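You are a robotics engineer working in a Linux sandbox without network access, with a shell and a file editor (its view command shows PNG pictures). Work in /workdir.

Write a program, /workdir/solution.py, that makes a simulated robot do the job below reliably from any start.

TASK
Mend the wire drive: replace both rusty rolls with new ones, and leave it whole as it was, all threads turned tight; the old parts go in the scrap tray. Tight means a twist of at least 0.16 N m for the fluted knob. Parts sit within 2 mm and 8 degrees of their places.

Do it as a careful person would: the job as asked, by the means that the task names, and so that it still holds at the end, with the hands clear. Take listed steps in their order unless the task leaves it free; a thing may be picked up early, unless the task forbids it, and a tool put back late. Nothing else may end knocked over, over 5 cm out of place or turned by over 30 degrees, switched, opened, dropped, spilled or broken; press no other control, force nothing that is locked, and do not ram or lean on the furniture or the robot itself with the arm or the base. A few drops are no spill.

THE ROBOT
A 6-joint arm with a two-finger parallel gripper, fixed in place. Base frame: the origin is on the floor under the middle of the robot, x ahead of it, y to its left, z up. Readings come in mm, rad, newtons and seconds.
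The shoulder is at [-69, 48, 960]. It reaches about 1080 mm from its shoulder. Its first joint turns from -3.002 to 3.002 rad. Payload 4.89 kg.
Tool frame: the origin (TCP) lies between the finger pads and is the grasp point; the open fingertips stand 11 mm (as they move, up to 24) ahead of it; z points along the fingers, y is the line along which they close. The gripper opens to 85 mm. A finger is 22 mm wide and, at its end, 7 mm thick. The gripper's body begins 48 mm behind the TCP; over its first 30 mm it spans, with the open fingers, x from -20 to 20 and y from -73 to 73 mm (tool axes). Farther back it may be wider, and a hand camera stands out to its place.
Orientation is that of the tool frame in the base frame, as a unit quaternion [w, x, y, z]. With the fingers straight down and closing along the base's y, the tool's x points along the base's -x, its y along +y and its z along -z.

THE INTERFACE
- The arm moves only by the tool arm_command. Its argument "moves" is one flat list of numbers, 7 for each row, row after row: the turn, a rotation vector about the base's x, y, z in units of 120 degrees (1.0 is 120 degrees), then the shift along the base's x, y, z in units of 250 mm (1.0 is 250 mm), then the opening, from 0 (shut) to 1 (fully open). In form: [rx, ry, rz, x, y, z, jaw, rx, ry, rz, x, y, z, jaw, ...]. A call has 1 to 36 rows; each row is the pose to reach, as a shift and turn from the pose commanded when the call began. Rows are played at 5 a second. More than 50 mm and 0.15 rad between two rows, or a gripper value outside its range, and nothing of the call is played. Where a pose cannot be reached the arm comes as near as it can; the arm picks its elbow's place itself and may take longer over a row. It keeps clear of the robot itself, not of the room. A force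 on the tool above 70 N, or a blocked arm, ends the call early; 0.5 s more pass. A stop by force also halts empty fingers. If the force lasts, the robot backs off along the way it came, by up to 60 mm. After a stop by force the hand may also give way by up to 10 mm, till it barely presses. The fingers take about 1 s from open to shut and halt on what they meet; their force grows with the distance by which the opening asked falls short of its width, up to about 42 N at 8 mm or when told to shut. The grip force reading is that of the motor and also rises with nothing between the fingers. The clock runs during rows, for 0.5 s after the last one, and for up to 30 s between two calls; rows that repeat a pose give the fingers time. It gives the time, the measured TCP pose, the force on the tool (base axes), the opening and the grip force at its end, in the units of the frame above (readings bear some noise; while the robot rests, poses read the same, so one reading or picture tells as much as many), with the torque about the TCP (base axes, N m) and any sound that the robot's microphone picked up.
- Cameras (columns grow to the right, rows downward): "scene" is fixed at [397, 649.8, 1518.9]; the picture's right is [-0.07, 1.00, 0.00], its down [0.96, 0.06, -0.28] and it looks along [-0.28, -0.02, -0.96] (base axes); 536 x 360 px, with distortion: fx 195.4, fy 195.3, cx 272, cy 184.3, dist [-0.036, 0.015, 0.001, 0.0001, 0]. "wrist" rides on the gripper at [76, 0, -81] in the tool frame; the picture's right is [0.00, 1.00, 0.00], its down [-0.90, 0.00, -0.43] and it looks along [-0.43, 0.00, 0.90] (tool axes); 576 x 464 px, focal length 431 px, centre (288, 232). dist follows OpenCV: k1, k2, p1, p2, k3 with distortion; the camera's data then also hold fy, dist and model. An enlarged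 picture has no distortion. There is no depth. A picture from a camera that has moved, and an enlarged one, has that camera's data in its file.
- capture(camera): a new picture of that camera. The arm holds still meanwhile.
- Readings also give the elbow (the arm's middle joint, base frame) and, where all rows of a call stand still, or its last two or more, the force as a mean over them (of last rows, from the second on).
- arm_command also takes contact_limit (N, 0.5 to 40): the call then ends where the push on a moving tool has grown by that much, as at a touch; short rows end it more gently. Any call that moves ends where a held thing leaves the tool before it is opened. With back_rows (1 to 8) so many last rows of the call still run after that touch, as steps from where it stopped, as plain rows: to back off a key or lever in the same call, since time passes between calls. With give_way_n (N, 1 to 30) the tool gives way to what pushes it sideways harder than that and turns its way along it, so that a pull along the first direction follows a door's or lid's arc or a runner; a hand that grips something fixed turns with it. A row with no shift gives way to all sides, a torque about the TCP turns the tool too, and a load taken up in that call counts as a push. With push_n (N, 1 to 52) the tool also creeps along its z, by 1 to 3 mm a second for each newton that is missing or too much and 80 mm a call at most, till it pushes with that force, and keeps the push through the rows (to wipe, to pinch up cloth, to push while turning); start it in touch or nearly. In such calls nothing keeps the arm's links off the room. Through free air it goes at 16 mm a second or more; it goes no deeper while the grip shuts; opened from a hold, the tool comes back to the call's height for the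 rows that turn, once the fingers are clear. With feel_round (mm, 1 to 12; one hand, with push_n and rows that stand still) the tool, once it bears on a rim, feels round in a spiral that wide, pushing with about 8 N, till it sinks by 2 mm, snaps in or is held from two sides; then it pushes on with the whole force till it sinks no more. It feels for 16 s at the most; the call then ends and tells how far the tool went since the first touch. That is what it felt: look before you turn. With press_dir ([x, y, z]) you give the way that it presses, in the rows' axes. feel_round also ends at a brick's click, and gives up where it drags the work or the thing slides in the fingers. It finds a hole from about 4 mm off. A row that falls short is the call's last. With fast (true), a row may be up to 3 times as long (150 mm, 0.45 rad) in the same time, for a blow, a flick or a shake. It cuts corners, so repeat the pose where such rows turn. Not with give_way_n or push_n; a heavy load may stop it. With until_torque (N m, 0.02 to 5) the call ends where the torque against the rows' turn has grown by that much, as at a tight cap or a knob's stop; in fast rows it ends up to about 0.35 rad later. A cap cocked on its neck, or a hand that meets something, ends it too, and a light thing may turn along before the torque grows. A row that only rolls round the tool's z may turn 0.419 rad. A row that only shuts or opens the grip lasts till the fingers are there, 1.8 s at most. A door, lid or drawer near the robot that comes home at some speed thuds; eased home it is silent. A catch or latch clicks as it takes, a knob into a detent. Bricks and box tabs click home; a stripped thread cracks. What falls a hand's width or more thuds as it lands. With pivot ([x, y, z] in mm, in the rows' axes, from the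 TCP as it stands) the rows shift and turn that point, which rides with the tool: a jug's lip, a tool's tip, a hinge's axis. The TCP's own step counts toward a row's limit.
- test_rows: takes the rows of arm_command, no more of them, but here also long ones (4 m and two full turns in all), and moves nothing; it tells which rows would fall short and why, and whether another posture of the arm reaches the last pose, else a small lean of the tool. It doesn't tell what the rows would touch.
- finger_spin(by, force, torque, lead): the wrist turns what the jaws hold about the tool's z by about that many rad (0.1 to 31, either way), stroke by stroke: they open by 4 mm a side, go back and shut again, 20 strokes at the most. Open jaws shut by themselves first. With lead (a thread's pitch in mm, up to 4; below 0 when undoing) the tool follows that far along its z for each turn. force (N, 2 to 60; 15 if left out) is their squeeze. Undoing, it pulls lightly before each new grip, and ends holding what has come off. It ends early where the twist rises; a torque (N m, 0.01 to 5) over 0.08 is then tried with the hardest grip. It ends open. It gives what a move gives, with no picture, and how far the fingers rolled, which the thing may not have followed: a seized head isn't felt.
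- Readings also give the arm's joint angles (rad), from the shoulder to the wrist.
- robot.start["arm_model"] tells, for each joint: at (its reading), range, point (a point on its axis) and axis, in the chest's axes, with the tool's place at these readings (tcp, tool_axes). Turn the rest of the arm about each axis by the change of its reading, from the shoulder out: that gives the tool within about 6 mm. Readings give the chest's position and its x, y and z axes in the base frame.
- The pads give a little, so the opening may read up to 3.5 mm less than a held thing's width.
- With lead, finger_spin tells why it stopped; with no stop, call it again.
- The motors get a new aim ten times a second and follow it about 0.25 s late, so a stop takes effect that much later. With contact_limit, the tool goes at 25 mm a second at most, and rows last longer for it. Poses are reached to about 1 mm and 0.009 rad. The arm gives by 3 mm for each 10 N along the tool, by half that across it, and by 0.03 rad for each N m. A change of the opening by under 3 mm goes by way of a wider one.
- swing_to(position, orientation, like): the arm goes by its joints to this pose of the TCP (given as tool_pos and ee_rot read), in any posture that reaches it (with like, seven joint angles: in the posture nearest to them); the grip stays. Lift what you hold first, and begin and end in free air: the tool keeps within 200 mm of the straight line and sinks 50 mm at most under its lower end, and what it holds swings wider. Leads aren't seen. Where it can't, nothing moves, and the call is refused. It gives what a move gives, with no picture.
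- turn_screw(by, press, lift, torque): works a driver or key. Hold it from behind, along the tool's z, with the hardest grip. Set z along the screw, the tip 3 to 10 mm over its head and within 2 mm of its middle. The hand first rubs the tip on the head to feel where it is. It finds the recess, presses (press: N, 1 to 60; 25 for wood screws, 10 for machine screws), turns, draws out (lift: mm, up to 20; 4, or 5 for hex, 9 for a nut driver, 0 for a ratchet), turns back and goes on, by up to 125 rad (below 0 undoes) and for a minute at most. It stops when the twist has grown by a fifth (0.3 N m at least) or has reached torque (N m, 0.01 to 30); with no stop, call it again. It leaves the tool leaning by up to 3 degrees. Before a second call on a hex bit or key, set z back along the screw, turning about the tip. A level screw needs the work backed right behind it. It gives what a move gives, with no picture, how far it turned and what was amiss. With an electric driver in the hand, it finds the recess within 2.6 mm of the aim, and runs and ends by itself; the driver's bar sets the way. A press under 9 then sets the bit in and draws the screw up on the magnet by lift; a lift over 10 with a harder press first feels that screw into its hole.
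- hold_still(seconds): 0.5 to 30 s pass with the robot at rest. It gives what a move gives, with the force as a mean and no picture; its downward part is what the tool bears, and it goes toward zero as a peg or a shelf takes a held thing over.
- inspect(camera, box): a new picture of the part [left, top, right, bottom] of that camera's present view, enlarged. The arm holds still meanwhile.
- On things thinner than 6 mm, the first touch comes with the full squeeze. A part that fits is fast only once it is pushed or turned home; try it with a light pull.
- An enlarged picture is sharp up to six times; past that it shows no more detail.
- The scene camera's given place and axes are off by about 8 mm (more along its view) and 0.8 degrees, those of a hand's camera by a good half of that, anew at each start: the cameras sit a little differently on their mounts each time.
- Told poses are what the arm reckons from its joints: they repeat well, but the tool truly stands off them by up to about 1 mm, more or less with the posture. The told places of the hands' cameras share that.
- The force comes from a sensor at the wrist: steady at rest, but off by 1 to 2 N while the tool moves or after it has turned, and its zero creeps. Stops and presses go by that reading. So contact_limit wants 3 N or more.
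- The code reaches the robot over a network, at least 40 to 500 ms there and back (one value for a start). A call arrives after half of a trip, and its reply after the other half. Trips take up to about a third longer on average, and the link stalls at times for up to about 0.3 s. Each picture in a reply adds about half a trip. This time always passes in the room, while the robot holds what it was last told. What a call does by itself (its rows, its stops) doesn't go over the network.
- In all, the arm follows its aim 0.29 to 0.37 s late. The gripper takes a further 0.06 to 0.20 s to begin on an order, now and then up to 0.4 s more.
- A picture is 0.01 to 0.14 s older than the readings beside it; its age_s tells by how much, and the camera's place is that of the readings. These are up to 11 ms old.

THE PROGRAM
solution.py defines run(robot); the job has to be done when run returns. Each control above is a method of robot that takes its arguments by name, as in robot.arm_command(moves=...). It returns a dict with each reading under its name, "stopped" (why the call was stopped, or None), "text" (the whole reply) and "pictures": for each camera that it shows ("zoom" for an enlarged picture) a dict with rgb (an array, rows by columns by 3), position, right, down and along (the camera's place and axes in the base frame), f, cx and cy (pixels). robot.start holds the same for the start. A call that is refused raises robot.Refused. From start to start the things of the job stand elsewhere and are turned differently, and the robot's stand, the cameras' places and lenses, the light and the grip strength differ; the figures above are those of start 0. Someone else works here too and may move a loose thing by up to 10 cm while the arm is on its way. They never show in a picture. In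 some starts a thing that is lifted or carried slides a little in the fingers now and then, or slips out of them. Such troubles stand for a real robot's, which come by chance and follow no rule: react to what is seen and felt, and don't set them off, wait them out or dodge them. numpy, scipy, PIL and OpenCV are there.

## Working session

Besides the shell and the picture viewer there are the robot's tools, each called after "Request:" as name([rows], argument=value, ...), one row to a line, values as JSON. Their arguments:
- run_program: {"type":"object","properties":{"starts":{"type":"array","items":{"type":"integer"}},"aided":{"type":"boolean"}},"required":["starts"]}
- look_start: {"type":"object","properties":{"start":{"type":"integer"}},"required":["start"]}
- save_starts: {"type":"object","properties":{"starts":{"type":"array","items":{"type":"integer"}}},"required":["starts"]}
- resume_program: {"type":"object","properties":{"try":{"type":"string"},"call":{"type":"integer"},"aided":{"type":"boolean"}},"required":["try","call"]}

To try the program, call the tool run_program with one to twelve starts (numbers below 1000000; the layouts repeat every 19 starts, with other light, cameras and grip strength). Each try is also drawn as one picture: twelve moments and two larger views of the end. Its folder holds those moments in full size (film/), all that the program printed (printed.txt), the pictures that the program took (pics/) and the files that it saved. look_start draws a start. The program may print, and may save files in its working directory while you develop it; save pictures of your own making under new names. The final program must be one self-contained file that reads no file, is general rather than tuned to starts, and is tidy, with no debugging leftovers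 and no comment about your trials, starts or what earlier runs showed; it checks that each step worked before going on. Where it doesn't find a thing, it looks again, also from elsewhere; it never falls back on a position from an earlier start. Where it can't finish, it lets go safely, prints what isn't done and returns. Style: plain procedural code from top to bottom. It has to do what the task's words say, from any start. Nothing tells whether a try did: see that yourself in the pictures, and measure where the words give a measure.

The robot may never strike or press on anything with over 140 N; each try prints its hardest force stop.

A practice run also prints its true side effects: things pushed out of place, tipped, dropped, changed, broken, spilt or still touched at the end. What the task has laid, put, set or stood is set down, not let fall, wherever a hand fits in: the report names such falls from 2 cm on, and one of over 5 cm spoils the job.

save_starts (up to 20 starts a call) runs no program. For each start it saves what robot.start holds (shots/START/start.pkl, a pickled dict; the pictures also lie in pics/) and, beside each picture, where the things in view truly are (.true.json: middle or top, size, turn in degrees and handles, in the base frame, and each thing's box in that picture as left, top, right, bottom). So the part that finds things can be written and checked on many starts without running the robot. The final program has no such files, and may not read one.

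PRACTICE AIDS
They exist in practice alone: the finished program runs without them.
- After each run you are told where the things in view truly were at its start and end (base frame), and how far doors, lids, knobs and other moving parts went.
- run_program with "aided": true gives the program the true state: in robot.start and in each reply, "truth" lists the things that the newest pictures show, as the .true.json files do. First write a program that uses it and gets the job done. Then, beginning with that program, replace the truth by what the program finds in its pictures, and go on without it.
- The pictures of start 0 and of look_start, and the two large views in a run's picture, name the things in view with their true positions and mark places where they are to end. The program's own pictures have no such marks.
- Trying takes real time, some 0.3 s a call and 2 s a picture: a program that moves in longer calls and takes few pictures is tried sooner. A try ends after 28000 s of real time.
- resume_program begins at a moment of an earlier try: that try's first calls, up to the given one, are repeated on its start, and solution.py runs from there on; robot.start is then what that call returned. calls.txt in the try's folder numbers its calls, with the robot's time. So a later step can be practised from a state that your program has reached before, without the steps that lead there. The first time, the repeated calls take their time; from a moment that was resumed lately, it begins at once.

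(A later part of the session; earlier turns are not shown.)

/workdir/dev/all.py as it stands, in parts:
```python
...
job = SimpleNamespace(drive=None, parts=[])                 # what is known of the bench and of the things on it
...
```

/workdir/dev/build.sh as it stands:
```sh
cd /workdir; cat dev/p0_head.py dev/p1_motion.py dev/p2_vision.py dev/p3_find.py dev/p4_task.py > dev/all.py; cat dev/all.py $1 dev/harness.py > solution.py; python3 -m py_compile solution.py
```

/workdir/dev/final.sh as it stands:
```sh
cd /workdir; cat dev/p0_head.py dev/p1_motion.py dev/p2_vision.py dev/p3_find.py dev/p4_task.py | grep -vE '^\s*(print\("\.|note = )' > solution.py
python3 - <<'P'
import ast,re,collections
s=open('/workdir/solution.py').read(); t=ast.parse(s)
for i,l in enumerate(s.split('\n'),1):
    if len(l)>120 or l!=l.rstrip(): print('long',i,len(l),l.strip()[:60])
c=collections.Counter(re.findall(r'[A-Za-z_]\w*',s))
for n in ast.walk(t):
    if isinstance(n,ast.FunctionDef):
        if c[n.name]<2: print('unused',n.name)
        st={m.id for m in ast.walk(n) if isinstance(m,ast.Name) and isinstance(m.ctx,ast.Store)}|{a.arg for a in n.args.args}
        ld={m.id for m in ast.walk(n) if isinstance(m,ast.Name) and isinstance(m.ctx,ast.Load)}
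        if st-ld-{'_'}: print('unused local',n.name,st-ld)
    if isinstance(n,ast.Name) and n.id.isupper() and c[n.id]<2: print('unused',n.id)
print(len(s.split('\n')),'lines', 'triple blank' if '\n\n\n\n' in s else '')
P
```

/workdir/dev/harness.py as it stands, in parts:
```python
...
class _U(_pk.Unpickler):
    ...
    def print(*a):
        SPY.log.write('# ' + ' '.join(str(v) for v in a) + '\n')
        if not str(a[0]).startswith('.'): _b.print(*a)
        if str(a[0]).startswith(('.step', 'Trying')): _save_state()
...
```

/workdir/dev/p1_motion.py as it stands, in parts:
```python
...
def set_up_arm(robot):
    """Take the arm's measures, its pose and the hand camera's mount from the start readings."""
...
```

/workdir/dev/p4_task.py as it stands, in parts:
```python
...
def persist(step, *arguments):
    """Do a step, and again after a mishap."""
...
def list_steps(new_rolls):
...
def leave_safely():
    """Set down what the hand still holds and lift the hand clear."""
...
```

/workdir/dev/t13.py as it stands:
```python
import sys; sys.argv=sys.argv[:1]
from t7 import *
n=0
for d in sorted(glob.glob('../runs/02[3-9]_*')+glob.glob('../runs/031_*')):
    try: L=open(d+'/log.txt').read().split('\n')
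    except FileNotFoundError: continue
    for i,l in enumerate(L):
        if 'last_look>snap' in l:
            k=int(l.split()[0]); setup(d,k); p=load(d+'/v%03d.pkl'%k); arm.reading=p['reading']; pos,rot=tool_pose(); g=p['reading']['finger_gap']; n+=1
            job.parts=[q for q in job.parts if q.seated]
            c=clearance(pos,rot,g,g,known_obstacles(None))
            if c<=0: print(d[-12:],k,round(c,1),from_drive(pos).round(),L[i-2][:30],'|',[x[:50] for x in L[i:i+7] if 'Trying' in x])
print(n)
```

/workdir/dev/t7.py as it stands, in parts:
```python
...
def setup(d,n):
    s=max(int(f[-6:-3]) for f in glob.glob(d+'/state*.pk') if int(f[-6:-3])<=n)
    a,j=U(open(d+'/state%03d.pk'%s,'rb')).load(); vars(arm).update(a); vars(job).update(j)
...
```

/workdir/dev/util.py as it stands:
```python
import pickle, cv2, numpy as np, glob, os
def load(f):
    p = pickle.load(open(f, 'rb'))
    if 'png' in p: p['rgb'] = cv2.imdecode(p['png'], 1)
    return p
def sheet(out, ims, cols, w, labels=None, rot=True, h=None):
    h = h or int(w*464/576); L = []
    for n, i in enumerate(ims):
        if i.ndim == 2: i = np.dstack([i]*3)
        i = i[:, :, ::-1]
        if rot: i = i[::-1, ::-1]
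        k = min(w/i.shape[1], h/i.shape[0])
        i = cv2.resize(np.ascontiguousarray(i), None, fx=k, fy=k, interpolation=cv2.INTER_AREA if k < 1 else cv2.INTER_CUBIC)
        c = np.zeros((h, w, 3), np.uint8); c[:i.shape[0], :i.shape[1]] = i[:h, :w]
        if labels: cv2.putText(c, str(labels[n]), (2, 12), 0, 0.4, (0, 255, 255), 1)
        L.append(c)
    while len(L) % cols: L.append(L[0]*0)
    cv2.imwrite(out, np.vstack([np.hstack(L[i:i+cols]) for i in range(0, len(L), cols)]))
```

```bash
cd /workdir/dev; sed -i "s/s=max(int(f\[-6:-3\]) for f in glob.glob(d+'\/state\*.pk') if int(f\[-6:-3\])<=n)/s=max(k for k in (int(f.split('state')[-1][:-3]) for f in glob.glob(d+'\/state*.pk')) if k<=n)/" t7.py; python3 t13.py; cd ..; grep -v "look_at" runs/035_start1001/log.txt | cut -c1-175 | head -90
```

```text
/023_start12 573 -3.7 [-115.   42.   75.] # .plan guard -6.8 25.5 [ 0.14 | []
s/023_start8 236 -0.7 [ 15.   3. 106.] 234 pick>take_from_bench>trave | ['# Trying again: the collar was not gripped.']
s/023_start8 272 -1.3 [ 14.  -3. 106.] 270 pick>take_from_bench>trave | ['# Trying again: the collar was not gripped.']
s/025_start2 328 -1.8 [ 1. 89. 75.] # .off [-0.8  1.5  1.2] [ 0.00 | ['# Trying again: the knob is no longer where it was']
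678
1 restore t47 [671.0, -230.6, 902.9] h-90 l0 F[-0.5, 0.3, -0.3] Tz-0.02 g8.1 
2 restore>snap PIC
# .close guard [ 618.4 -232.5  756.4] body [-0.62 -0.03 -0.79] 0.49 4
# .plan guard None
13 pick>take_from_bench>rake_out>travel>move t68 [649.5, -231.5, 881.7] h-90 l0 F[0.0, 0.0, -0.1] Tz0.02 g4.0 
14 pick>take_from_bench>rake_out>creep t72 [649.4, -231.3, 821.5] h-90 l0 F[0.5, -0.3, 0.2] Tz-0.01 g4.0 
15 pick>take_from_bench>rake_out>creep t77 [559.5, -231.7, 821.3] h-90 l0 F[0.4, 0.0, -0.5] Tz0.0 g4.0 
# Trying again: the guard lay where the hand could not grip it.
16 back_off>set_gap t78 [559.5, -231.7, 821.4] h-90 l0 F[0.2, 0.1, -0.5] Tz-0.01 g12.0 
17 back_off>move t80 [559.6, -231.4, 901.8] h-90 l0 F[0.0, 0.0, -0.8] Tz-0.02 g12.0 
# .close guard [ 595.3 -232.9  755.5] body [ 0.6  0.  -0.8] 0.54 4
# .plan guard ((10.0, np.float64(25.6)), array([ 0.53,  0.44, -0.72]), (58.0, 72.0))
28 pick>take_from_bench>travel>move t106 [551.1, -250.1, 882.1] h100 l44 F[3.2, 2.4, -1.8] Tz0.24 g72.4 
29 pick>take_from_bench>creep t111 [550.9, -250.4, 814.4] h100 l44 F[0.1, 0.0, 0.0] Tz0.01 g72.4 
30 pick>take_from_bench>last_look>snap PIC
# .confirm guard toppled 0.75
31 pick>take_from_bench>creep t113 [563.6, -239.1, 797.5] h100 l44 F[0.3, -0.3, -0.4] Tz0.04 g72.4 
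32 pick>take_from_bench>set_gap t115 [563.5, -239.3, 797.8] h100 l44 F[-0.2, -0.6, 0.1] Tz0.02 g58.0 
33 pick>take_from_bench>lift_clear>move t116 [554.6, -245.8, 808.7] h100 l44 F[0.4, -0.3, -0.5] Tz0.02 g58.0 
34 pick>turn_over>carry>move t124 [559.1, -432.1, 826.2] h-74 l66 F[1.4, -0.9, 2.2] Tz-0.16 g58.0 
35 pick>turn_over>lay_on_bench>set_down>move t125 [559.1, -432.2, 826.3] h-74 l66 F[1.6, -0.6, 2.4] Tz-0.12 g58.0 
36 pick>turn_over>lay_on_bench>set_down>creep t127 [559.3, -432.4, 806.1] h-74 l66 F[-0.4, 0.0, 0.6] Tz-0.06 g58.0 stopped in row 9: the force on the tool changed 
37 pick>turn_over>lay_on_bench>set_down>creep t128 [559.3, -432.4, 806.1] h-74 l66 F[-0.3, -0.2, 0.3] Tz-0.04 g58.0 
38 pick>turn_over>lay_on_bench>release>set_gap t130 [559.2, -431.3, 805.9] h-75 l66 F[0.4, -0.1, 0.0] Tz0.03 g66.8 
# Trying again: the guard had toppled.
39 back_off>set_gap t131 [559.2, -431.3, 805.9] h-75 l66 F[0.0, -0.1, -0.2] Tz-0.01 g74.8 
40 back_off>move t133 [558.9, -431.8, 902.1] h-75 l66 F[0.1, -0.1, 0.1] Tz-0.03 g74.8 
# .close guard [ 546.1 -384.4  797.4] body [-0.28  0.96 -0.03] 1.04 4
# .plan guard ((10.0, np.float64(7.7)), array([ 0.16, -0.57, -0.8 ]), (14.0, 28.0))
51 pick>take_from_bench>travel>move t154 [535.1, -345.6, 882.4] h-73 l37 F[-6.0, -1.7, -2.8] Tz0.62 g28.3 
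52 pick>take_from_bench>creep t158 [535.2, -345.7, 832.0] h-74 l37 F[-0.3, 0.1, 0.0] Tz0.03 g28.3 
53 pick>take_from_bench>last_look>snap PIC
# .confirm guard toppled 0.75
54 pick>take_from_bench>creep t160 [538.6, -359.4, 812.0] h-74 l37 F[-0.3, 0.2, -0.9] Tz0.03 g28.3 
55 pick>take_from_bench>set_gap t162 [538.6, -359.4, 812.0] h-74 l37 F[-0.3, 0.0, -0.3] Tz0.01 g14.0 
56 pick>take_from_bench>lift_clear>move t163 [536.2, -350.1, 825.4] h-74 l37 F[-0.2, -0.4, -1.4] Tz0.01 g14.0 
57 pick>turn_over>carry>move t168 [558.3, -430.1, 844.9] h-75 l66 F[6.0, 1.9, 1.9] Tz0.71 g14.0 
58 pick>turn_over>lay_on_bench>set_down>move t169 [558.3, -430.1, 844.9] h-75 l66 F[6.3, 1.4, 2.0] Tz0.73 g14.0 
59 pick>turn_over>lay_on_bench>set_down>creep t171 [558.5, -430.3, 826.7] h-75 l66 F[0.1, -0.4, 0.4] Tz-0.03 g14.0 stopped in row 8: the force on the tool changed 
60 pick>turn_over>lay_on_bench>set_down>creep t172 [558.5, -430.3, 826.7] h-75 l66 F[-0.2, -0.5, 0.2] Tz-0.04 g14.0 
61 pick>turn_over>lay_on_bench>release>set_gap t174 [558.5, -430.3, 826.7] h-75 l66 F[-0.3, -0.7, -0.4] Tz-0.05 g23.1 
# Trying again: the guard had toppled.
62 back_off>set_gap t176 [558.5, -430.3, 826.7] h-75 l66 F[-0.2, -0.3, -0.2] Tz-0.03 g31.2 
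63 back_off>move t177 [558.6, -430.2, 901.8] h-75 l66 F[-0.2, -0.5, -0.3] Tz-0.04 g31.2 
# .close guard [ 556.9 -421.7  791.7] 0.1 1.0 0.0
# .plan guard ((10.0, np.float64(0.9)), array([-0., -0., -1.]), (14.0, 28.0))
70 pick>take_from_bench>travel>move t189 [556.9, -421.8, 882.0] h-74 l0 F[-4.6, -1.2, -1.9] Tz0.06 g27.6 
71 pick>take_from_bench>creep t192 [557.0, -421.6, 843.5] h-74 l0 F[0.1, 0.0, 0.1] Tz0.0 g27.6 
72 pick>take_from_bench>last_look>snap PIC
# .confirm guard [-0.13  0.2   0.  ] 0.99
73 pick>take_from_bench>creep t194 [557.1, -421.5, 819.2] h-74 l0 F[-0.1, -0.3, -0.3] Tz0.0 g27.6 
74 pick>take_from_bench>set_gap t196 [557.4, -421.6, 820.4] h-74 l0 F[-0.1, 0.2, 0.1] Tz0.01 g14.0 
75 pick>take_from_bench>lift_clear>move t197 [557.2, -421.7, 835.7] h-74 l0 F[-0.2, -0.1, -0.8] Tz-0.01 g14.0 
76 park>carry>move t199 [552.2, -406.4, 840.4] h-89 l0 F[-0.5, -0.3, -0.4] Tz-0.02 g14.0 
77 park>look_in_hand>snap PIC
# .hand guard [ 552.55 -406.34  811.81] moved [-0.12  0.28  0.19] [-0.  -0.3  0. ] 0.82
78 park>lay_on_bench>set_down>move t201 [551.3, -405.9, 841.0] h-89 l0 F[0.3, -0.6, -1.0] Tz-0.01 g14.0 
79 park>lay_on_bench>set_down>creep t203 [551.5, -405.7, 820.3] h-89 l0 F[-0.7, 0.2, 0.4] Tz0.0 g14.0 stopped in row 9: the force on the tool changed 
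80 park>lay_on_bench>set_down>creep t204 [551.5, -405.7, 820.3] h-89 l0 F[-0.9, 0.2, 0.5] Tz-0.01 g14.0 
81 park>lay_on_bench>release>set_gap t206 [551.6, -405.7, 820.3] h-89 l0 F[-0.3, -0.1, 0.1] Tz0.01 g22.8 
# .plan guard ((10.0, np.float64(0.9)), array([-0., -0., -1.]), (14.0, 28.0))
82 pick>take_from_bench>travel>move t207 [551.6, -405.7, 882.0] h-89 l0 F[-0.2, -0.1, -0.1] Tz0.0 g27.9 
83 pick>take_from_bench>creep t210 [551.8, -405.7, 843.4] h-89 l0 F[-0.3, -0.1, 0.6] Tz0.02 g27.9 
84 pick>take_from_bench>last_look>snap PIC
# .confirm guard [0.08 0.01 0.  ] 0.98
85 pick>take_from_bench>creep t212 [551.6, -405.9, 819.8] h-89 l0 F[-0.6, -0.1, 0.3] Tz-0.02 g27.9 
86 pick>take_from_bench>set_gap t214 [551.6, -405.9, 819.9] h-89 l0 F[-0.4, -0.5, 0.0] Tz-0.02 g14.0 
87 pick>take_from_bench>lift_clear>move t216 [551.3, -405.5, 835.3] h-89 l0 F[-0.3, 0.3, -1.2] Tz-0.03 g14.0 
88 close_guard>seat>put_on>carry>move t224 [736.1, -229.6, 921.5] h-89 l0 F[-0.3, -0.2, -0.8] Tz-0.02 g14.0 
89 close_guard>seat>put_on>carry>move t225 [736.0, -229.6, 921.6] h-89 l0 F[-0.4, 0.4, -1.0] Tz-0.01 g14.0 
90 close_guard>seat>put_on>look_in_hand>snap PIC
# .hand guard [ 736.38 -229.7   893.5 ] moved [-0.45  0.39  0.19] [-0.  -0.1 -0. ] 0.81
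91 close_guard>seat>put_on>set_down>move t226 [736.3, -229.7, 922.5] h-89 l0 F[-0.2, 0.0, -1.6] Tz-0.02 g14.0 
92 close_guard>seat>put_on>set_down>creep t230 [735.7, -229.8, 870.0] h-89 l0 F[-1.0, -0.7, -1.6] Tz0.02 g14.0 heard: snap | stopped in row 17: the force on the tool changed
93 close_guard>seat>put_on>set_down>creep t231 [735.6, -229.8, 870.0] h-89 l0 F[0.1, -0.4, -2.7] Tz0.02 g14.0 
# .short guard -0.1 snap
94 close_guard>seat>put_on>release>set_gap t232 [736.0, -229.7, 870.4] h-90 l0 F[0.4, -0.2, 0.8] Tz0.01 g22.8 
95 close_guard>seat>feel_top>move t234 [735.7, -229.4, 892.2] h-90 l0 F[0.7, 0.2, 0.1] Tz0.0 g22.8 
96 close_guard>seat>feel_top>move t235 [735.8, -229.5, 892.2] h-90 l0 F[0.4, -0.2, -0.3] Tz-0.01 g2.0 
97 close_guard>seat>feel_top>creep t237 [735.7, -229.6, 883.2] h-90 l0 F[0.0, -0.3, 0.4] Tz0.03 g2.0 stopped in row 7: the force on the tool changed 
98 close_guard>seat>feel_top>move t238 [735.9, -229.5, 891.8] h-90 l0 F[0.0, 0.1, 0.6] Tz0.01 g2.0 
# .felt guard 1.15
99 close_guard>travel>move t239 [735.7, -229.5, 903.8] h-90 l0 F[-0.2, -0.1, 0.4] Tz0.01 g85.2 
100 close_guard>snap PIC
# .guard [-0.13 -0.05  0.  ] [-0.003 -0.003  0.01 ] 1.0
101 move t241 [735.4, -229.4, 1003.7] h-90 l0 F[0.3, -0.7, 0.8] Tz0.01 g85.2 
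```

```bash
cd /workdir && cat > dev/x_guard.py <<'P'


# ---- development: guard off and on, again and again
def run(robot):
    set_up_arm(robot)
    turns = []
    try:
        persist(measure_drive)
        list_steps(persist(survey_bench))
        guard = job.parts[0]
        for n in range(10):
            print('.step cycle', n)
            persist(bring, guard, park)
            if n in (1, 5): guard.tried = [job.work] * 2
            persist(bring, guard, close_guard)
            turns.append([round(t['turn']) for t in SPY.truth if 'guard' in t['name']][0])
    except (Mishap, Stuck) as trouble:
        print('Stopped', trouble); leave_safely()
    print(turns)
P
python3 - <<'P'
import sys; sys.path.insert(0,'dev')
from util import load
print([t for t in load('runs/035_start1001/v100.pkl')['truth'] if 'guard' in t['name']])
P
bash dev/build.sh dev/x_guard.py
```

```text
[{'name': 'roll guard', 'centre': [735.0, -230.0, 824.0], 'size': [120.0, 58.0, 68.0], 'yaw': -89.0, 'tilt': 0, 'foot_top_z': [790.0, 858.0]}]
```

```bash
cd /workdir && sed -i "s/t\['turn'\]/t['yaw']/" dev/x_guard.py && bash dev/build.sh dev/x_guard.py
```

```text
(no output)
```

Request:
run_program(starts=[1000,1001,1005,1007,1009,1010,1011,203,206,208,300,218], aided=true)

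```text
start 1000: the program ran to its end; ended at 773 s after 359 calls; force stops 0; side effects: none; picture: runs/036_start1000/film.png
truly, at the start (base frame, mm): new roll middle [251.0, 592.0, 746.0], turned 31.0 degrees; new roll middle [69.0, 750.0, 746.0], turned 11.0 degrees; roll guard middle [329.0, 640.0, 824.0], turned -45.0 degrees; roll scrap top [495.0, 481.0, 744.0], turned -45.0 degrees; scrap tray middle [495.0, 481.0, 757.0], turned -45.0 degrees
truly, at the end (base frame, mm): new roll middle [251.0, 592.0, 746.0], turned 31.0 degrees; new roll middle [69.0, 750.0, 746.0], turned 11.0 degrees; roll guard middle [329.0, 640.0, 824.0], turned -45.0 degrees; roll scrap top [495.0, 481.0, 744.0], turned -45.0 degrees; scrap tray middle [495.0, 481.0, 757.0], turned -45.0 degrees; green roll board middle [199.0, 848.0, 752.0], turned -45.0 degrees; leaflet middle [632.0, 786.0, 873.0], turned -50.0 degrees
Trying again: the guard left the fingers.
Trying again: the guard left the fingers.
[-45, -45, -45, -45, -45, -45, -45, -45, -45, -45]
real 612 s, cpu 15 s

start 1001: the program ran to its end; ended at 662 s after 358 calls; force stops 0; side effects: none; picture: runs/036_start1001/film.png
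truly, at the start (base frame, mm): new roll middle [636.0, -8.0, 746.0], turned 38.0 degrees; new roll middle [830.0, 2.0, 758.0], turned 8.0 degrees; roll guard middle [735.0, -230.0, 824.0], turned -90.0 degrees; roll scrap top [740.0, -460.0, 744.0], turned -90.0 degrees; scrap tray middle [740.0, -460.0, 757.0], turned -90.0 degrees
truly, at the end (base frame, mm): new roll middle [636.0, -8.0, 746.0], turned 38.0 degrees; new roll middle [830.0, 2.0, 758.0], turned 8.0 degrees; roll guard middle [735.0, -230.0, 824.0], turned -90.0 degrees; roll scrap top [740.0, -460.0, 744.0], turned -90.0 degrees; scrap tray middle [740.0, -460.0, 757.0], turned -90.0 degrees; green roll board middle [798.0, 53.0, 752.0], turned -90.0 degrees; leaflet middle [1068.0, -235.0, 873.0], turned -86.0 degrees
Trying again: the guard left the fingers.
Trying again: the guard left the fingers.
[-90, -90, -90, -90, -90, -90, -90, -90, -90, -90]
real 546 s, cpu 14 s

start 1005: the program ran to its end; ended at 760 s after 396 calls; force stops 0; side effects: none; picture: runs/036_start1005/film.png
truly, at the start (base frame, mm): new roll middle [499.0, 720.0, 758.0], turned 108.0 degrees; new roll middle [555.0, 635.0, 758.0], turned -17.0 degrees; roll guard middle [535.0, 420.0, 824.0], turned -90.0 degrees; roll scrap top [540.0, 190.0, 744.0], turned -90.0 degrees
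truly, at the end (base frame, mm): new roll middle [499.0, 720.0, 758.0], turned 108.0 degrees; new roll middle [555.0, 635.0, 758.0], turned -17.0 degrees; roll guard middle [535.0, 420.0, 824.0], turned -90.0 degrees; scrap tray middle [540.0, 190.0, 757.0], turned -90.0 degrees; green roll board middle [580.0, 652.0, 752.0], turned -102.0 degrees; leaflet middle [905.0, 314.0, 873.0], turned -90.0 degrees
Trying again: the guard left the fingers.
Trying again: the guard left the fingers.
Trying again: the guard left the fingers.
Trying again: the guard left the fingers.
[-90, -90, -90, -90, -90, -90, -90, -90, -90, -90]
real 655 s, cpu 19 s

start 1007: the program ran to its end; ended at 744 s after 362 calls; force stops 0; side effects: none; picture: runs/036_start1007/film.png
truly, at the start (base frame, mm): new roll middle [673.0, 777.0, 758.0], turned 176.0 degrees; new roll middle [718.0, 619.0, 753.0], turned 156.0 degrees; roll guard middle [635.0, 470.0, 824.0], turned -90.0 degrees; rusty roll middle [635.0, 438.0, 804.0], turned -90.0 degrees; roll scrap top [640.0, 240.0, 744.0], turned -90.0 degrees; scrap tray middle [640.0, 240.0, 757.0], turned -90.0 degrees
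truly, at the end (base frame, mm): new roll middle [673.0, 777.0, 758.0], turned 176.0 degrees; new roll middle [718.0, 619.0, 753.0], turned 156.0 degrees; roll guard middle [635.0, 470.0, 824.0], turned -90.0 degrees; roll scrap top [640.0, 240.0, 744.0], turned -90.0 degrees; scrap tray middle [640.0, 240.0, 757.0], turned -90.0 degrees; green roll board middle [706.0, 743.0, 752.0], turned -96.0 degrees; leaflet middle [964.0, 534.0, 873.0], turned -84.0 degrees
Trying again: the guard left the fingers.
[-90, -90, -90, -90, -90, -90, -90, -91, -90, -90]
real 642 s, cpu 11 s

start 1009: the program ran to its end; ended at 740 s after 376 calls; force stops 0; side effects: none; picture: runs/036_start1009/film.png
truly, at the start (base frame, mm): new roll middle [641.0, 608.0, 758.0], turned 167.0 degrees; new roll middle [564.0, 627.0, 758.0], turned 141.0 degrees; roll guard middle [585.0, 320.0, 824.0], turned -90.0 degrees; rusty roll middle [585.0, 352.0, 804.0], turned -90.0 degrees; roll scrap top [590.0, 90.0, 744.0], turned -90.0 degrees
truly, at the end (base frame, mm): new roll middle [641.0, 608.0, 758.0], turned 167.0 degrees; new roll middle [564.0, 627.0, 758.0], turned 141.0 degrees; roll guard middle [585.0, 320.0, 824.0], turned -90.0 degrees; rusty roll middle [585.0, 352.0, 804.0], turned -90.0 degrees; roll scrap top [590.0, 90.0, 744.0], turned -90.0 degrees; scrap tray middle [590.0, 90.0, 757.0], turned -90.0 degrees; green roll board middle [656.0, 541.0, 752.0], turned -84.0 degrees; leaflet middle [934.0, 348.0, 873.0], turned -84.0 degrees
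Trying again: the guard left the fingers.
Trying again: the guard left the fingers.
Trying again: the guard left the fingers.
[-90, -90, -90, -90, -90, -90, -90, -90, -90, -90]
real 630 s, cpu 16 s

start 1010: the program ran to its end; ended at 723 s after 358 calls; force stops 0; side effects: none; picture: runs/036_start1010/film.png
truly, at the start (base frame, mm): new roll middle [48.0, 892.0, 758.0], turned -24.0 degrees; new roll middle [156.0, 634.0, 746.0], turned -18.0 degrees; roll guard middle [187.0, 711.0, 824.0], turned -45.0 degrees; roll scrap top [354.0, 552.0, 744.0], turned -45.0 degrees
truly, at the end (base frame, mm): new roll middle [48.0, 892.0, 758.0], turned -24.0 degrees; new roll middle [156.0, 634.0, 746.0], turned -18.0 degrees; roll guard middle [187.0, 711.0, 824.0], turned -45.0 degrees; scrap tray middle [354.0, 552.0, 757.0], turned -45.0 degrees; green roll board middle [4.0, 872.0, 752.0], turned -15.0 degrees; leaflet middle [457.0, 845.0, 873.0], turned -55.0 degrees
Trying again: the guard left the fingers.
Trying again: the guard left the fingers.
[-45, -45, -45, -45, -45, -45, -45, -45, -45, -45]
real 608 s, cpu 14 s

start 1011: the program ran to its end; ended at 779 s after 349 calls; force stops 0; side effects: none; picture: runs/036_start1011/film.png
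truly, at the start (base frame, mm): new roll middle [419.0, 481.0, 746.0], turned -7.0 degrees; new roll middle [457.0, 400.0, 746.0], turned -112.0 degrees; roll guard middle [535.0, 370.0, 824.0], turned -90.0 degrees; roll scrap top [540.0, 140.0, 744.0], turned -90.0 degrees
truly, at the end (base frame, mm): new roll middle [419.0, 481.0, 746.0], turned -7.0 degrees; new roll middle [457.0, 400.0, 746.0], turned -112.0 degrees; roll guard middle [535.0, 370.0, 824.0], turned -90.0 degrees; scrap tray middle [540.0, 140.0, 757.0], turned -90.0 degrees; green roll board middle [590.0, 609.0, 752.0], turned -90.0 degrees; leaflet middle [859.0, 387.0, 873.0], turned -84.0 degrees
Trying again: the guard left the fingers.
[-90, -90, -90, -91, -90, -89, -90, -90, -90, -90]
real 659 s, cpu 11 s

start 203: the program ran to its end; ended at 840 s after 405 calls; force stops 0; side effects: none; picture: runs/036_start203/film.png
truly, at the start (base frame, mm): new roll middle [636.0, -8.0, 746.0], turned 38.0 degrees; new roll middle [830.0, 2.0, 758.0], turned 8.0 degrees; roll guard middle [735.0, -230.0, 824.0], turned -90.0 degrees; rusty roll middle [735.0, -198.0, 804.0], turned -90.0 degrees; roll scrap top [740.0, -460.0, 744.0], turned -90.0 degrees; green roll board middle [798.0, 53.0, 752.0], turned -90.0 degrees
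truly, at the end (base frame, mm): new roll middle [636.0, -8.0, 746.0], turned 38.0 degrees; roll guard middle [735.0, -230.0, 824.0], turned -90.0 degrees; roll scrap top [740.0, -460.0, 744.0], turned -90.0 degrees; scrap tray middle [740.0, -460.0, 757.0], turned -90.0 degrees; green roll board middle [798.0, 53.0, 752.0], turned -90.0 degrees; leaflet middle [1068.0, -235.0, 873.0], turned -86.0 degrees
Trying again: the guard left the fingers.
Trying again: the guard left the fingers.
Trying again: the guard left the fingers.
Trying again: the guard left the fingers.
Trying again: the guard left the fingers.
[-90, -90, -90, -90, -90, -90, -90, -90, -90, -90]
real 687 s, cpu 22 s

start 206: the program ran to its end; ended at 753 s after 392 calls; force stops 0; side effects: none; picture: runs/036_start206/film.png
truly, at the start (base frame, mm): new roll middle [624.0, 663.0, 758.0], turned -130.0 degrees; new roll middle [483.0, 515.0, 746.0], turned 48.0 degrees; roll guard middle [585.0, 370.0, 824.0], turned -90.0 degrees; roll scrap top [590.0, 140.0, 744.0], turned -90.0 degrees; scrap tray middle [590.0, 140.0, 757.0], turned -90.0 degrees
truly, at the end (base frame, mm): new roll middle [624.0, 663.0, 758.0], turned -130.0 degrees; new roll middle [483.0, 515.0, 746.0], turned 48.0 degrees; roll guard middle [585.0, 370.0, 824.0], turned -90.0 degrees; roll scrap top [590.0, 140.0, 744.0], turned -90.0 degrees; green roll board middle [660.0, 586.0, 752.0], turned -92.0 degrees; scrap tray middle [590.0, 140.0, 757.0], turned -90.0 degrees; leaflet middle [897.0, 360.0, 873.0], turned -89.0 degrees
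Trying again: the guard left the fingers.
Trying again: the guard had toppled.
Trying again: the guard left the fingers.
[-90, -90, -90, -90, -90, -90, -90, -90, -90, -90]
real 624 s, cpu 16 s

start 208: the program ran to its end; ended at 685 s after 344 calls; force stops 0; side effects: none; picture: runs/036_start208/film.png
truly, at the start (base frame, mm): new roll middle [537.0, 509.0, 753.0], turned -153.0 degrees; new roll middle [445.0, 669.0, 746.0], turned -56.0 degrees; roll guard middle [535.0, 370.0, 824.0], turned -90.0 degrees; roll scrap top [540.0, 140.0, 744.0], turned -90.0 degrees; scrap tray middle [540.0, 140.0, 757.0], turned -90.0 degrees
truly, at the end (base frame, mm): new roll middle [537.0, 509.0, 753.0], turned -153.0 degrees; new roll middle [445.0, 669.0, 746.0], turned -56.0 degrees; roll guard middle [535.0, 370.0, 824.0], turned -90.0 degrees; roll scrap top [540.0, 140.0, 744.0], turned -90.0 degrees; scrap tray middle [540.0, 140.0, 757.0], turned -90.0 degrees; green roll board middle [625.0, 635.0, 752.0], turned -89.0 degrees; leaflet middle [882.0, 308.0, 873.0], turned -85.0 degrees
Trying again: the guard left the fingers.
[-90, -90, -90, -90, -90, -90, -90, -90, -90, -90]
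real 562 s, cpu 11 s

start 300: the program ran to its end; ended at 717 s after 370 calls; force stops 0; side effects: none; picture: runs/036_start300/film.png
truly, at the start (base frame, mm): new roll middle [536.0, 760.0, 746.0], turned -165.0 degrees; new roll middle [570.0, 642.0, 746.0], turned -2.0 degrees; roll guard middle [635.0, 470.0, 824.0], turned -90.0 degrees; roll scrap top [640.0, 240.0, 744.0], turned -90.0 degrees
truly, at the end (base frame, mm): new roll middle [536.0, 760.0, 746.0], turned -165.0 degrees; new roll middle [570.0, 642.0, 746.0], turned -2.0 degrees; roll guard middle [635.0, 470.0, 824.0], turned -90.0 degrees; scrap tray middle [640.0, 240.0, 757.0], turned -90.0 degrees; green roll board middle [709.0, 724.0, 752.0], turned -95.0 degrees; leaflet middle [958.0, 492.0, 873.0], turned -85.0 degrees
Trying again: the guard left the fingers.
Trying again: the guard is no longer where it was.
Trying again: the guard left the fingers.
[-90, -90, -90, -90, -90, -90, -90, -90, -90, -90]
real 618 s, cpu 16 s

start 218: the program ran to its end; ended at 758 s after 356 calls; force stops 0; side effects: none; picture: runs/036_start218/film.png
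truly, at the start (base frame, mm): new roll middle [699.0, -78.0, 746.0], turned 32.0 degrees; new roll middle [743.0, 9.0, 746.0], turned -3.0 degrees; roll guard middle [711.0, -188.0, 824.0], turned -135.0 degrees; roll scrap top [551.0, -354.0, 744.0], turned -135.0 degrees
truly, at the end (base frame, mm): new roll middle [699.0, -78.0, 746.0], turned 32.0 degrees; new roll middle [743.0, 9.0, 746.0], turned -3.0 degrees; roll guard middle [711.0, -188.0, 824.0], turned -135.0 degrees; roll scrap top [551.0, -354.0, 744.0], turned -135.0 degrees; scrap tray middle [551.0, -354.0, 757.0], turned -135.0 degrees; green roll board middle [919.0, -57.0, 752.0], turned -135.0 degrees; leaflet middle [978.0, -430.0, 873.0], turned -132.0 degrees
Trying again: the guard is no longer where it was.
Trying again: the guard left the fingers.
[-135, -135, -135, -135, -135, -135, -136, -135, -135, -135]
real 591 s, cpu 14 s
```

```bash
cd /workdir && bash dev/final.sh && python3 -m py_compile solution.py && diff dev/final_032.py solution.py; md5sum solution.py
```

```text
1467 lines 
38,39c38,39
< arm = SimpleNamespace(held=None, snapped=False)     # the robot, its last readings, its commanded pose, its hand camera
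< job = SimpleNamespace(drive=None, parts=[])         # what is known of the bench and of the things on it
---
> arm = SimpleNamespace(held=None, snapped=False, knocks=0)   # the robot, its readings, commanded pose and hand camera
> job = SimpleNamespace(drive=None, parts=[])                 # what is known of the bench and of the things on it
186a187,190
>     if not options and any(word in str(arm.reading["stopped"]) for word in ("force", "blocked")):
>         arm.knocks += 1
>         if arm.knocks > 1:
>             raise Stuck("the arm has run into something again")
626c630
<     return pose if pose[1][:, 0] @ other[1][:, 0] > 0 else (pose[0], pose[1] @ turn(np.pi * UP))
---
>     return pose if pose[1][:, 1] @ other[1][:, 1] > 0 else (pose[0], pose[1] @ turn(np.pi * UP))
815c819
<     return settled(kind, pose), pictures
---
>     return settled(kind, same_way_round(pose, part.pose)), pictures
978c982
<     """The grasp (tool pose, width and opening) that has room and holds the part best."""
---
>     """The grasp (tool pose, width and opening) with the best room and hold; None if none starts in free air."""
989c993
<         if score > best_score:
---
>         if score > best_score and clearance(pos - APPROACH * rot[:, 2], rot, gap, gap, tall) > 0:
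991,992d994
<     if best is None:
<         raise Stuck(f"the {part.kind.name} lies out of reach")
1081a1084,1094
> def rake_out(guard):
>     """Hook the fingertips behind the upper edge of a toppled guard and draw it toward the open bench."""
>     body = body_of(guard)
>     edge = body[np.argsort(body[:, 2])[-2:]].mean(0)
>     way = unit(at_height(on_drive(-200, np.clip(from_drive(edge)[1], -200, 200)) - edge, 0))
>     hook = edge - 22 * way + (tip_ahead(GUARD.probe) - 18) * UP
>     travel((at_height(hook, max(hook[2] + 30, job.bench + TRAVEL)), job.work), GUARD.probe)
>     creep(hook, limit=4, slow=0)
>     creep(arm.pos + 90 * way, limit=10, slow=0)
> 
> 
1086c1099,1105
<     pos, rot, width, gap = plan_grasp(part)
---
>     grasp = plan_grasp(part)
>     if not grasp:
>         part.lost = True
>         if part.kind is GUARD and not over_drive(part.pose[0]):
>             rake_out(part)
>         raise Mishap(f"the {part.kind.name} lay where the hand could not grip it")
>     pos, rot, width, gap = grasp
1089c1108,1109
<     travel((pos - APPROACH * rot[:, 2], rot), gap)
---
>     start = pos - APPROACH * rot[:, 2]
>     travel((at_height(start, max(start[2], job.bench + TRAVEL)), rot), gap)
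1090a1111,1112
>     if not creep(start, limit=8, slow=2):
>         raise Mishap(f"something is in the way of the {part.kind.name}")
1136a1159,1165
> def work_hand(place):
>     """The tool's rotation for putting the held part here; a guard that is held end for end is turned back."""
>     back = turn(np.pi * UP) @ job.work
>     end_for_end = arm.held.kind is GUARD and job.work @ arm.in_hand[1][:, 1] @ job.drive[1][:, 1] < 0
>     return back if end_for_end and reachable(place, back) else job.work
> 
> 
1170c1199
<     carry(tool_for(target + 20 * UP, job.work))
---
>     carry(tool_for(target + 20 * UP, work_hand(target)))
1172c1201
<     lay_on_bench(part, spot, tool_for(target, job.work))
---
>     lay_on_bench(part, spot, tool_for(target, work_hand(target)))
1267c1296
<     carry(tool_for(target + start * UP, job.work))
---
>     carry(tool_for(target + start * UP, work_hand(target)))
1270c1299
<         pos, rot = tool_for(target, job.work)
---
>         pos, rot = tool_for(target, work_hand(target))
7432ae00cc980938eee3db02e05a4ed8  solution.py
```

Request:
run_program(starts=[2000,2001,2002,2003,2004,2005,2006,2007,2008,2009,2010,2011])

```text
start 2000: the program ran to its end; ended at 876 s after 421 calls; force stops 0; side effects: none; picture: runs/037_start2000/film.png
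truly, at the start (base frame, mm): new roll middle [519.0, 600.0, 746.0], turned 21.0 degrees; new roll middle [619.0, 586.0, 760.0], turned -96.0 degrees; roll guard middle [635.0, 370.0, 824.0], turned -90.0 degrees; roll scrap top [640.0, 140.0, 744.0], turned -90.0 degrees
truly, at the end (base frame, mm): new roll middle [635.0, 402.0, 804.0], turned 31.0 degrees; brass collar middle [635.0, 402.0, 814.0], turned -91.0 degrees; fluted knob middle [635.0, 402.0, 826.0], turned -79.0 degrees; roll guard middle [635.0, 370.0, 824.0], turned -90.0 degrees; rusty roll middle [664.0, 154.0, 750.0], turned -180.0 degrees; rusty roll middle [620.0, 126.0, 750.0], turned -180.0 degrees; roll scrap top [640.0, 140.0, 744.0], turned -90.0 degrees; scrap tray middle [640.0, 140.0, 757.0], turned -90.0 degrees; leaflet middle [952.0, 267.0, 873.0], turned -79.0 degrees; green roll board middle [720.0, 656.0, 752.0], turned -89.0 degrees
Done: both rolls are new, the knobs are tight and the guard is back on.

start 2001: the program ran to its end; ended at 979 s after 432 calls; force stops 0; side effects: none; picture: runs/037_start2001/film.png
truly, at the start (base frame, mm): new roll middle [493.0, -322.0, 746.0], turned 56.0 degrees; new roll middle [614.0, -107.0, 761.0], turned -35.0 degrees; roll guard middle [585.0, -280.0, 824.0], turned -90.0 degrees; roll scrap top [590.0, -510.0, 744.0], turned -90.0 degrees; green roll board middle [604.0, -41.0, 752.0], turned -102.0 degrees
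truly, at the end (base frame, mm): new roll middle [585.0, -312.0, 804.0], turned -24.0 degrees; brass collar middle [585.0, -248.0, 814.0], turned -92.0 degrees; new roll middle [585.0, -248.0, 804.0], turned 45.0 degrees; brass collar middle [585.0, -312.0, 814.0], turned -91.0 degrees; fluted knob middle [585.0, -248.0, 826.0], turned 153.0 degrees; fluted knob middle [585.0, -312.0, 826.0], turned 167.0 degrees; roll guard middle [585.0, -280.0, 824.0], turned -90.0 degrees; rusty roll middle [613.0, -497.0, 750.0], turned 0.0 degrees; rusty roll middle [569.0, -524.0, 750.0], turned -5.0 degrees; roll scrap top [590.0, -510.0, 744.0], turned -90.0 degrees; scrap tray middle [590.0, -510.0, 757.0], turned -90.0 degrees; green roll board middle [604.0, -41.0, 752.0], turned -102.0 degrees; leaflet middle [892.0, -312.0, 873.0], turned -103.0 degrees
Done: both rolls are new, the knobs are tight and the guard is back on.

start 2002: the program ran to its end; ended at 1092 s after 478 calls; force stops 0; side effects: none; picture: runs/037_start2002/film.png
truly, at the start (base frame, mm): new roll middle [515.0, 511.0, 761.0], turned -10.0 degrees; new roll middle [399.0, 620.0, 758.0], turned -105.0 degrees; roll guard middle [535.0, 370.0, 824.0], turned -90.0 degrees; roll scrap top [540.0, 140.0, 744.0], turned -90.0 degrees; scrap tray middle [540.0, 140.0, 757.0], turned -90.0 degrees
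truly, at the end (base frame, mm): brass collar middle [535.0, 402.0, 814.0], turned -14.0 degrees; new roll middle [535.0, 402.0, 804.0], turned -95.0 degrees; fluted knob middle [535.0, 402.0, 826.0], turned -78.0 degrees; roll guard middle [535.0, 370.0, 824.0], turned -90.0 degrees; rusty roll middle [564.0, 153.0, 750.0], turned -180.0 degrees; rusty roll middle [520.0, 126.0, 750.0], turned 180.0 degrees; roll scrap top [540.0, 140.0, 744.0], turned -90.0 degrees; scrap tray middle [540.0, 140.0, 757.0], turned -90.0 degrees; green roll board middle [500.0, 606.0, 752.0], turned -69.0 degrees; leaflet middle [869.0, 435.0, 873.0], turned -84.0 degrees
Trying again: the collar left the fingers.
Trying again: the guard left the fingers.
Trying again: the guard is no longer where it was.
Done: both rolls are new, the knobs are tight and the guard is back on.

start 2003: the program ran to its end; ended at 893 s after 441 calls; force stops 0; side effects: none; picture: runs/037_start2003/film.png
truly, at the start (base frame, mm): new roll middle [584.0, 808.0, 758.0], turned 26.0 degrees; new roll middle [560.0, 733.0, 758.0], turned -77.0 degrees; roll guard middle [635.0, 470.0, 824.0], turned -90.0 degrees; roll scrap top [640.0, 240.0, 744.0], turned -90.0 degrees
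truly, at the end (base frame, mm): new roll middle [635.0, 502.0, 804.0], turned 25.0 degrees; brass collar middle [635.0, 502.0, 814.0], turned -91.0 degrees; fluted knob middle [635.0, 502.0, 826.0], turned -80.0 degrees; roll guard middle [635.0, 470.0, 824.0], turned -90.0 degrees; rusty roll middle [663.0, 255.0, 750.0], turned 180.0 degrees; rusty roll middle [619.0, 227.0, 750.0], turned -180.0 degrees; roll scrap top [640.0, 240.0, 744.0], turned -90.0 degrees; scrap tray middle [640.0, 240.0, 757.0], turned -90.0 degrees; green roll board middle [665.0, 711.0, 752.0], turned -88.0 degrees; leaflet middle [951.0, 497.0, 873.0], turned -88.0 degrees
Trying again: the collar was not gripped.
Done: both rolls are new, the knobs are tight and the guard is back on.

start 2004: the program ran to its end; ended at 905 s after 482 calls; force stops 0; side effects: none; picture: runs/037_start2004/film.png
truly, at the start (base frame, mm): new roll middle [699.0, -78.0, 746.0], turned 32.0 degrees; new roll middle [743.0, 9.0, 746.0], turned -3.0 degrees; brass collar middle [688.0, -210.0, 814.0], turned -135.0 degrees; fluted knob middle [688.0, -210.0, 826.0], turned -135.0 degrees; roll guard middle [711.0, -187.0, 824.0], turned -135.0 degrees; rusty roll middle [688.0, -210.0, 804.0], turned -135.0 degrees; roll scrap top [552.0, -354.0, 744.0], turned -135.0 degrees; scrap tray middle [552.0, -354.0, 757.0], turned -135.0 degrees
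truly, at the end (base frame, mm): brass collar middle [733.0, -165.0, 814.0], turned -141.0 degrees; new roll middle [733.0, -165.0, 804.0], turned 10.0 degrees; fluted knob middle [733.0, -165.0, 826.0], turned -130.0 degrees; roll guard middle [711.0, -187.0, 824.0], turned -135.0 degrees; rusty roll middle [578.0, -360.0, 750.0], turned 135.0 degrees; rusty roll middle [528.0, -350.0, 750.0], turned 135.0 degrees; roll scrap top [552.0, -354.0, 744.0], turned -135.0 degrees; scrap tray middle [552.0, -354.0, 757.0], turned -135.0 degrees; green roll board middle [919.0, -57.0, 752.0], turned -135.0 degrees; leaflet middle [979.0, -430.0, 873.0], turned -132.0 degrees
Trying again: the collar left the fingers.
Trying again: the new roll left the fingers.
Trying again: the collar left the fingers.
Done: both rolls are new, the knobs are tight and the guard is back on.

start 2005: the program ran to its end; ended at 888 s after 432 calls; force stops 0; side effects: none; picture: runs/037_start2005/film.png
truly, at the start (base frame, mm): new roll middle [525.0, 559.0, 759.0], turned -54.0 degrees; new roll middle [432.0, 671.0, 746.0], turned 160.0 degrees; roll guard middle [535.0, 420.0, 824.0], turned -90.0 degrees; roll scrap top [540.0, 190.0, 744.0], turned -90.0 degrees
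truly, at the end (base frame, mm): brass collar middle [535.0, 452.0, 814.0], turned -91.0 degrees; new roll middle [535.0, 452.0, 804.0], turned 165.0 degrees; fluted knob middle [535.0, 452.0, 826.0], turned -89.0 degrees; roll guard middle [535.0, 420.0, 824.0], turned -90.0 degrees; green roll board middle [612.0, 650.0, 752.0], turned -78.0 degrees; leaflet middle [915.0, 324.0, 873.0], turned -90.0 degrees
Done: both rolls are new, the knobs are tight and the guard is back on.

start 2006: the program ran to its end; ended at 873 s after 429 calls; force stops 0; side effects: none; picture: runs/037_start2006/film.png
truly, at the start (base frame, mm): new roll middle [428.0, 488.0, 746.0], turned -46.0 degrees; new roll middle [471.0, 628.0, 746.0], turned 10.0 degrees; roll guard middle [535.0, 370.0, 824.0], turned -90.0 degrees; roll scrap top [540.0, 140.0, 744.0], turned -90.0 degrees
truly, at the end (base frame, mm): brass collar middle [535.0, 402.0, 814.0], turned -91.0 degrees; new roll middle [535.0, 402.0, 804.0], turned 104.0 degrees; fluted knob middle [535.0, 402.0, 826.0], turned -79.0 degrees; roll guard middle [535.0, 370.0, 824.0], turned -90.0 degrees; rusty roll middle [563.0, 155.0, 750.0], turned -180.0 degrees; rusty roll middle [519.0, 127.0, 750.0], turned 180.0 degrees; scrap tray middle [540.0, 140.0, 757.0], turned -90.0 degrees; green roll board middle [602.0, 615.0, 752.0], turned -92.0 degrees; leaflet middle [870.0, 443.0, 873.0], turned -95.0 degrees
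Done: both rolls are new, the knobs are tight and the guard is back on.

start 2007: the program ran to its end; ended at 899 s after 424 calls; force stops 0; side effects: none; picture: runs/037_start2007/film.png
truly, at the start (base frame, mm): new roll middle [251.0, 592.0, 746.0], turned 31.0 degrees; new roll middle [69.0, 750.0, 746.0], turned 11.0 degrees; roll guard middle [329.0, 640.0, 824.0], turned -45.0 degrees; roll scrap top [495.0, 481.0, 744.0], turned -45.0 degrees; scrap tray middle [495.0, 481.0, 757.0], turned -45.0 degrees
truly, at the end (base frame, mm): brass collar middle [306.0, 662.0, 814.0], turned -47.0 degrees; new roll middle [307.0, 663.0, 804.0], turned 35.0 degrees; fluted knob middle [306.0, 663.0, 826.0], turned -28.0 degrees; roll guard middle [329.0, 640.0, 824.0], turned -45.0 degrees; rusty roll middle [500.0, 506.0, 750.0], turned -135.0 degrees; rusty roll middle [489.0, 457.0, 750.0], turned -135.0 degrees; roll scrap top [495.0, 481.0, 744.0], turned -45.0 degrees; scrap tray middle [495.0, 481.0, 757.0], turned -45.0 degrees; green roll board middle [199.0, 848.0, 752.0], turned -45.0 degrees; leaflet middle [632.0, 786.0, 873.0], turned -50.0 degrees
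Done: both rolls are new, the knobs are tight and the guard is back on.

start 2008: the program ran to its end; ended at 920 s after 434 calls; force stops 0; side effects: none; picture: runs/037_start2008/film.png
truly, at the start (base frame, mm): new roll middle [636.0, -8.0, 746.0], turned 38.0 degrees; new roll middle [830.0, 2.0, 758.0], turned 8.0 degrees; roll guard middle [735.0, -230.0, 824.0], turned -90.0 degrees; roll scrap top [740.0, -460.0, 744.0], turned -90.0 degrees; scrap tray middle [740.0, -460.0, 757.0], turned -90.0 degrees
truly, at the end (base frame, mm): new roll middle [735.0, -262.0, 804.0], turned -22.0 degrees; brass collar middle [735.0, -197.0, 814.0], turned -91.0 degrees; new roll middle [735.0, -198.0, 804.0], turned 77.0 degrees; brass collar middle [735.0, -262.0, 814.0], turned -92.0 degrees; fluted knob middle [735.0, -198.0, 826.0], turned 149.0 degrees; fluted knob middle [735.0, -262.0, 826.0], turned 161.0 degrees; roll guard middle [735.0, -230.0, 824.0], turned -90.0 degrees; rusty roll middle [763.0, -445.0, 750.0], turned 0.0 degrees; rusty roll middle [719.0, -473.0, 750.0], turned 0.0 degrees; roll scrap top [740.0, -460.0, 744.0], turned -90.0 degrees; scrap tray middle [740.0, -460.0, 757.0], turned -90.0 degrees; leaflet middle [1068.0, -235.0, 873.0], turned -86.0 degrees; green roll board middle [798.0, 53.0, 752.0], turned -90.0 degrees
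Done: both rolls are new, the knobs are tight and the guard is back on.

start 2009: the program ran to its end; ended at 849 s after 426 calls; force stops 0; side effects: none; picture: runs/037_start2009/film.png
truly, at the start (base frame, mm): new roll middle [481.0, 518.0, 753.0], turned 131.0 degrees; new roll middle [496.0, 582.0, 753.0], turned -112.0 degrees; roll guard middle [535.0, 320.0, 824.0], turned -90.0 degrees; roll scrap top [540.0, 90.0, 744.0], turned -90.0 degrees; scrap tray middle [540.0, 90.0, 757.0], turned -90.0 degrees
truly, at the end (base frame, mm): brass collar middle [535.0, 352.0, 814.0], turned -91.0 degrees; new roll middle [535.0, 352.0, 804.0], turned 176.0 degrees; fluted knob middle [535.0, 352.0, 826.0], turned -85.0 degrees; roll guard middle [535.0, 320.0, 824.0], turned -90.0 degrees; rusty roll middle [564.0, 104.0, 750.0], turned 180.0 degrees; rusty roll middle [520.0, 76.0, 750.0], turned -180.0 degrees; roll scrap top [540.0, 90.0, 744.0], turned -90.0 degrees; green roll board middle [611.0, 529.0, 752.0], turned -103.0 degrees; scrap tray middle [540.0, 90.0, 757.0], turned -90.0 degrees; leaflet middle [905.0, 308.0, 873.0], turned -91.0 degrees
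Done: both rolls are new, the knobs are tight and the guard is back on.

start 2010: the program ran to its end; ended at 943 s after 426 calls; force stops 0; side effects: none; picture: runs/037_start2010/film.png
truly, at the start (base frame, mm): new roll middle [536.0, 760.0, 746.0], turned -165.0 degrees; new roll middle [570.0, 642.0, 746.0], turned -2.0 degrees; roll guard middle [635.0, 470.0, 824.0], turned -90.0 degrees; roll scrap top [640.0, 240.0, 744.0], turned -90.0 degrees; scrap tray middle [640.0, 240.0, 757.0], turned -90.0 degrees
truly, at the end (base frame, mm): new roll middle [635.0, 502.0, 804.0], turned -156.0 degrees; brass collar middle [635.0, 502.0, 814.0], turned -92.0 degrees; fluted knob middle [635.0, 502.0, 826.0], turned -84.0 degrees; roll guard middle [635.0, 470.0, 824.0], turned -90.0 degrees; rusty roll middle [662.0, 255.0, 750.0], turned 180.0 degrees; rusty roll middle [618.0, 227.0, 750.0], turned 180.0 degrees; roll scrap top [640.0, 240.0, 744.0], turned -90.0 degrees; scrap tray middle [640.0, 240.0, 757.0], turned -90.0 degrees; leaflet middle [958.0, 492.0, 873.0], turned -85.0 degrees; green roll board middle [709.0, 724.0, 752.0], turned -95.0 degrees
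Done: both rolls are new, the knobs are tight and the guard is back on.

start 2011: the program ran to its end; ended at 926 s after 430 calls; force stops 0; side effects: none; picture: runs/037_start2011/film.png
truly, at the start (base frame, mm): new roll middle [624.0, 663.0, 758.0], turned -130.0 degrees; new roll middle [483.0, 515.0, 746.0], turned 48.0 degrees; roll guard middle [585.0, 370.0, 824.0], turned -90.0 degrees; roll scrap top [590.0, 140.0, 744.0], turned -90.0 degrees; scrap tray middle [590.0, 140.0, 757.0], turned -90.0 degrees
truly, at the end (base frame, mm): brass collar middle [585.0, 402.0, 814.0], turned -91.0 degrees; new roll middle [585.0, 402.0, 804.0], turned 87.0 degrees; fluted knob middle [585.0, 402.0, 826.0], turned -81.0 degrees; roll guard middle [585.0, 370.0, 824.0], turned -90.0 degrees; rusty roll middle [613.0, 153.0, 750.0], turned 180.0 degrees; rusty roll middle [569.0, 125.0, 750.0], turned -180.0 degrees; roll scrap top [590.0, 140.0, 744.0], turned -90.0 degrees; green roll board middle [660.0, 586.0, 752.0], turned -92.0 degrees; scrap tray middle [590.0, 140.0, 757.0], turned -90.0 degrees; leaflet middle [897.0, 360.0, 873.0], turned -89.0 degrees
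Done: both rolls are new, the knobs are tight and the guard is back on.
```

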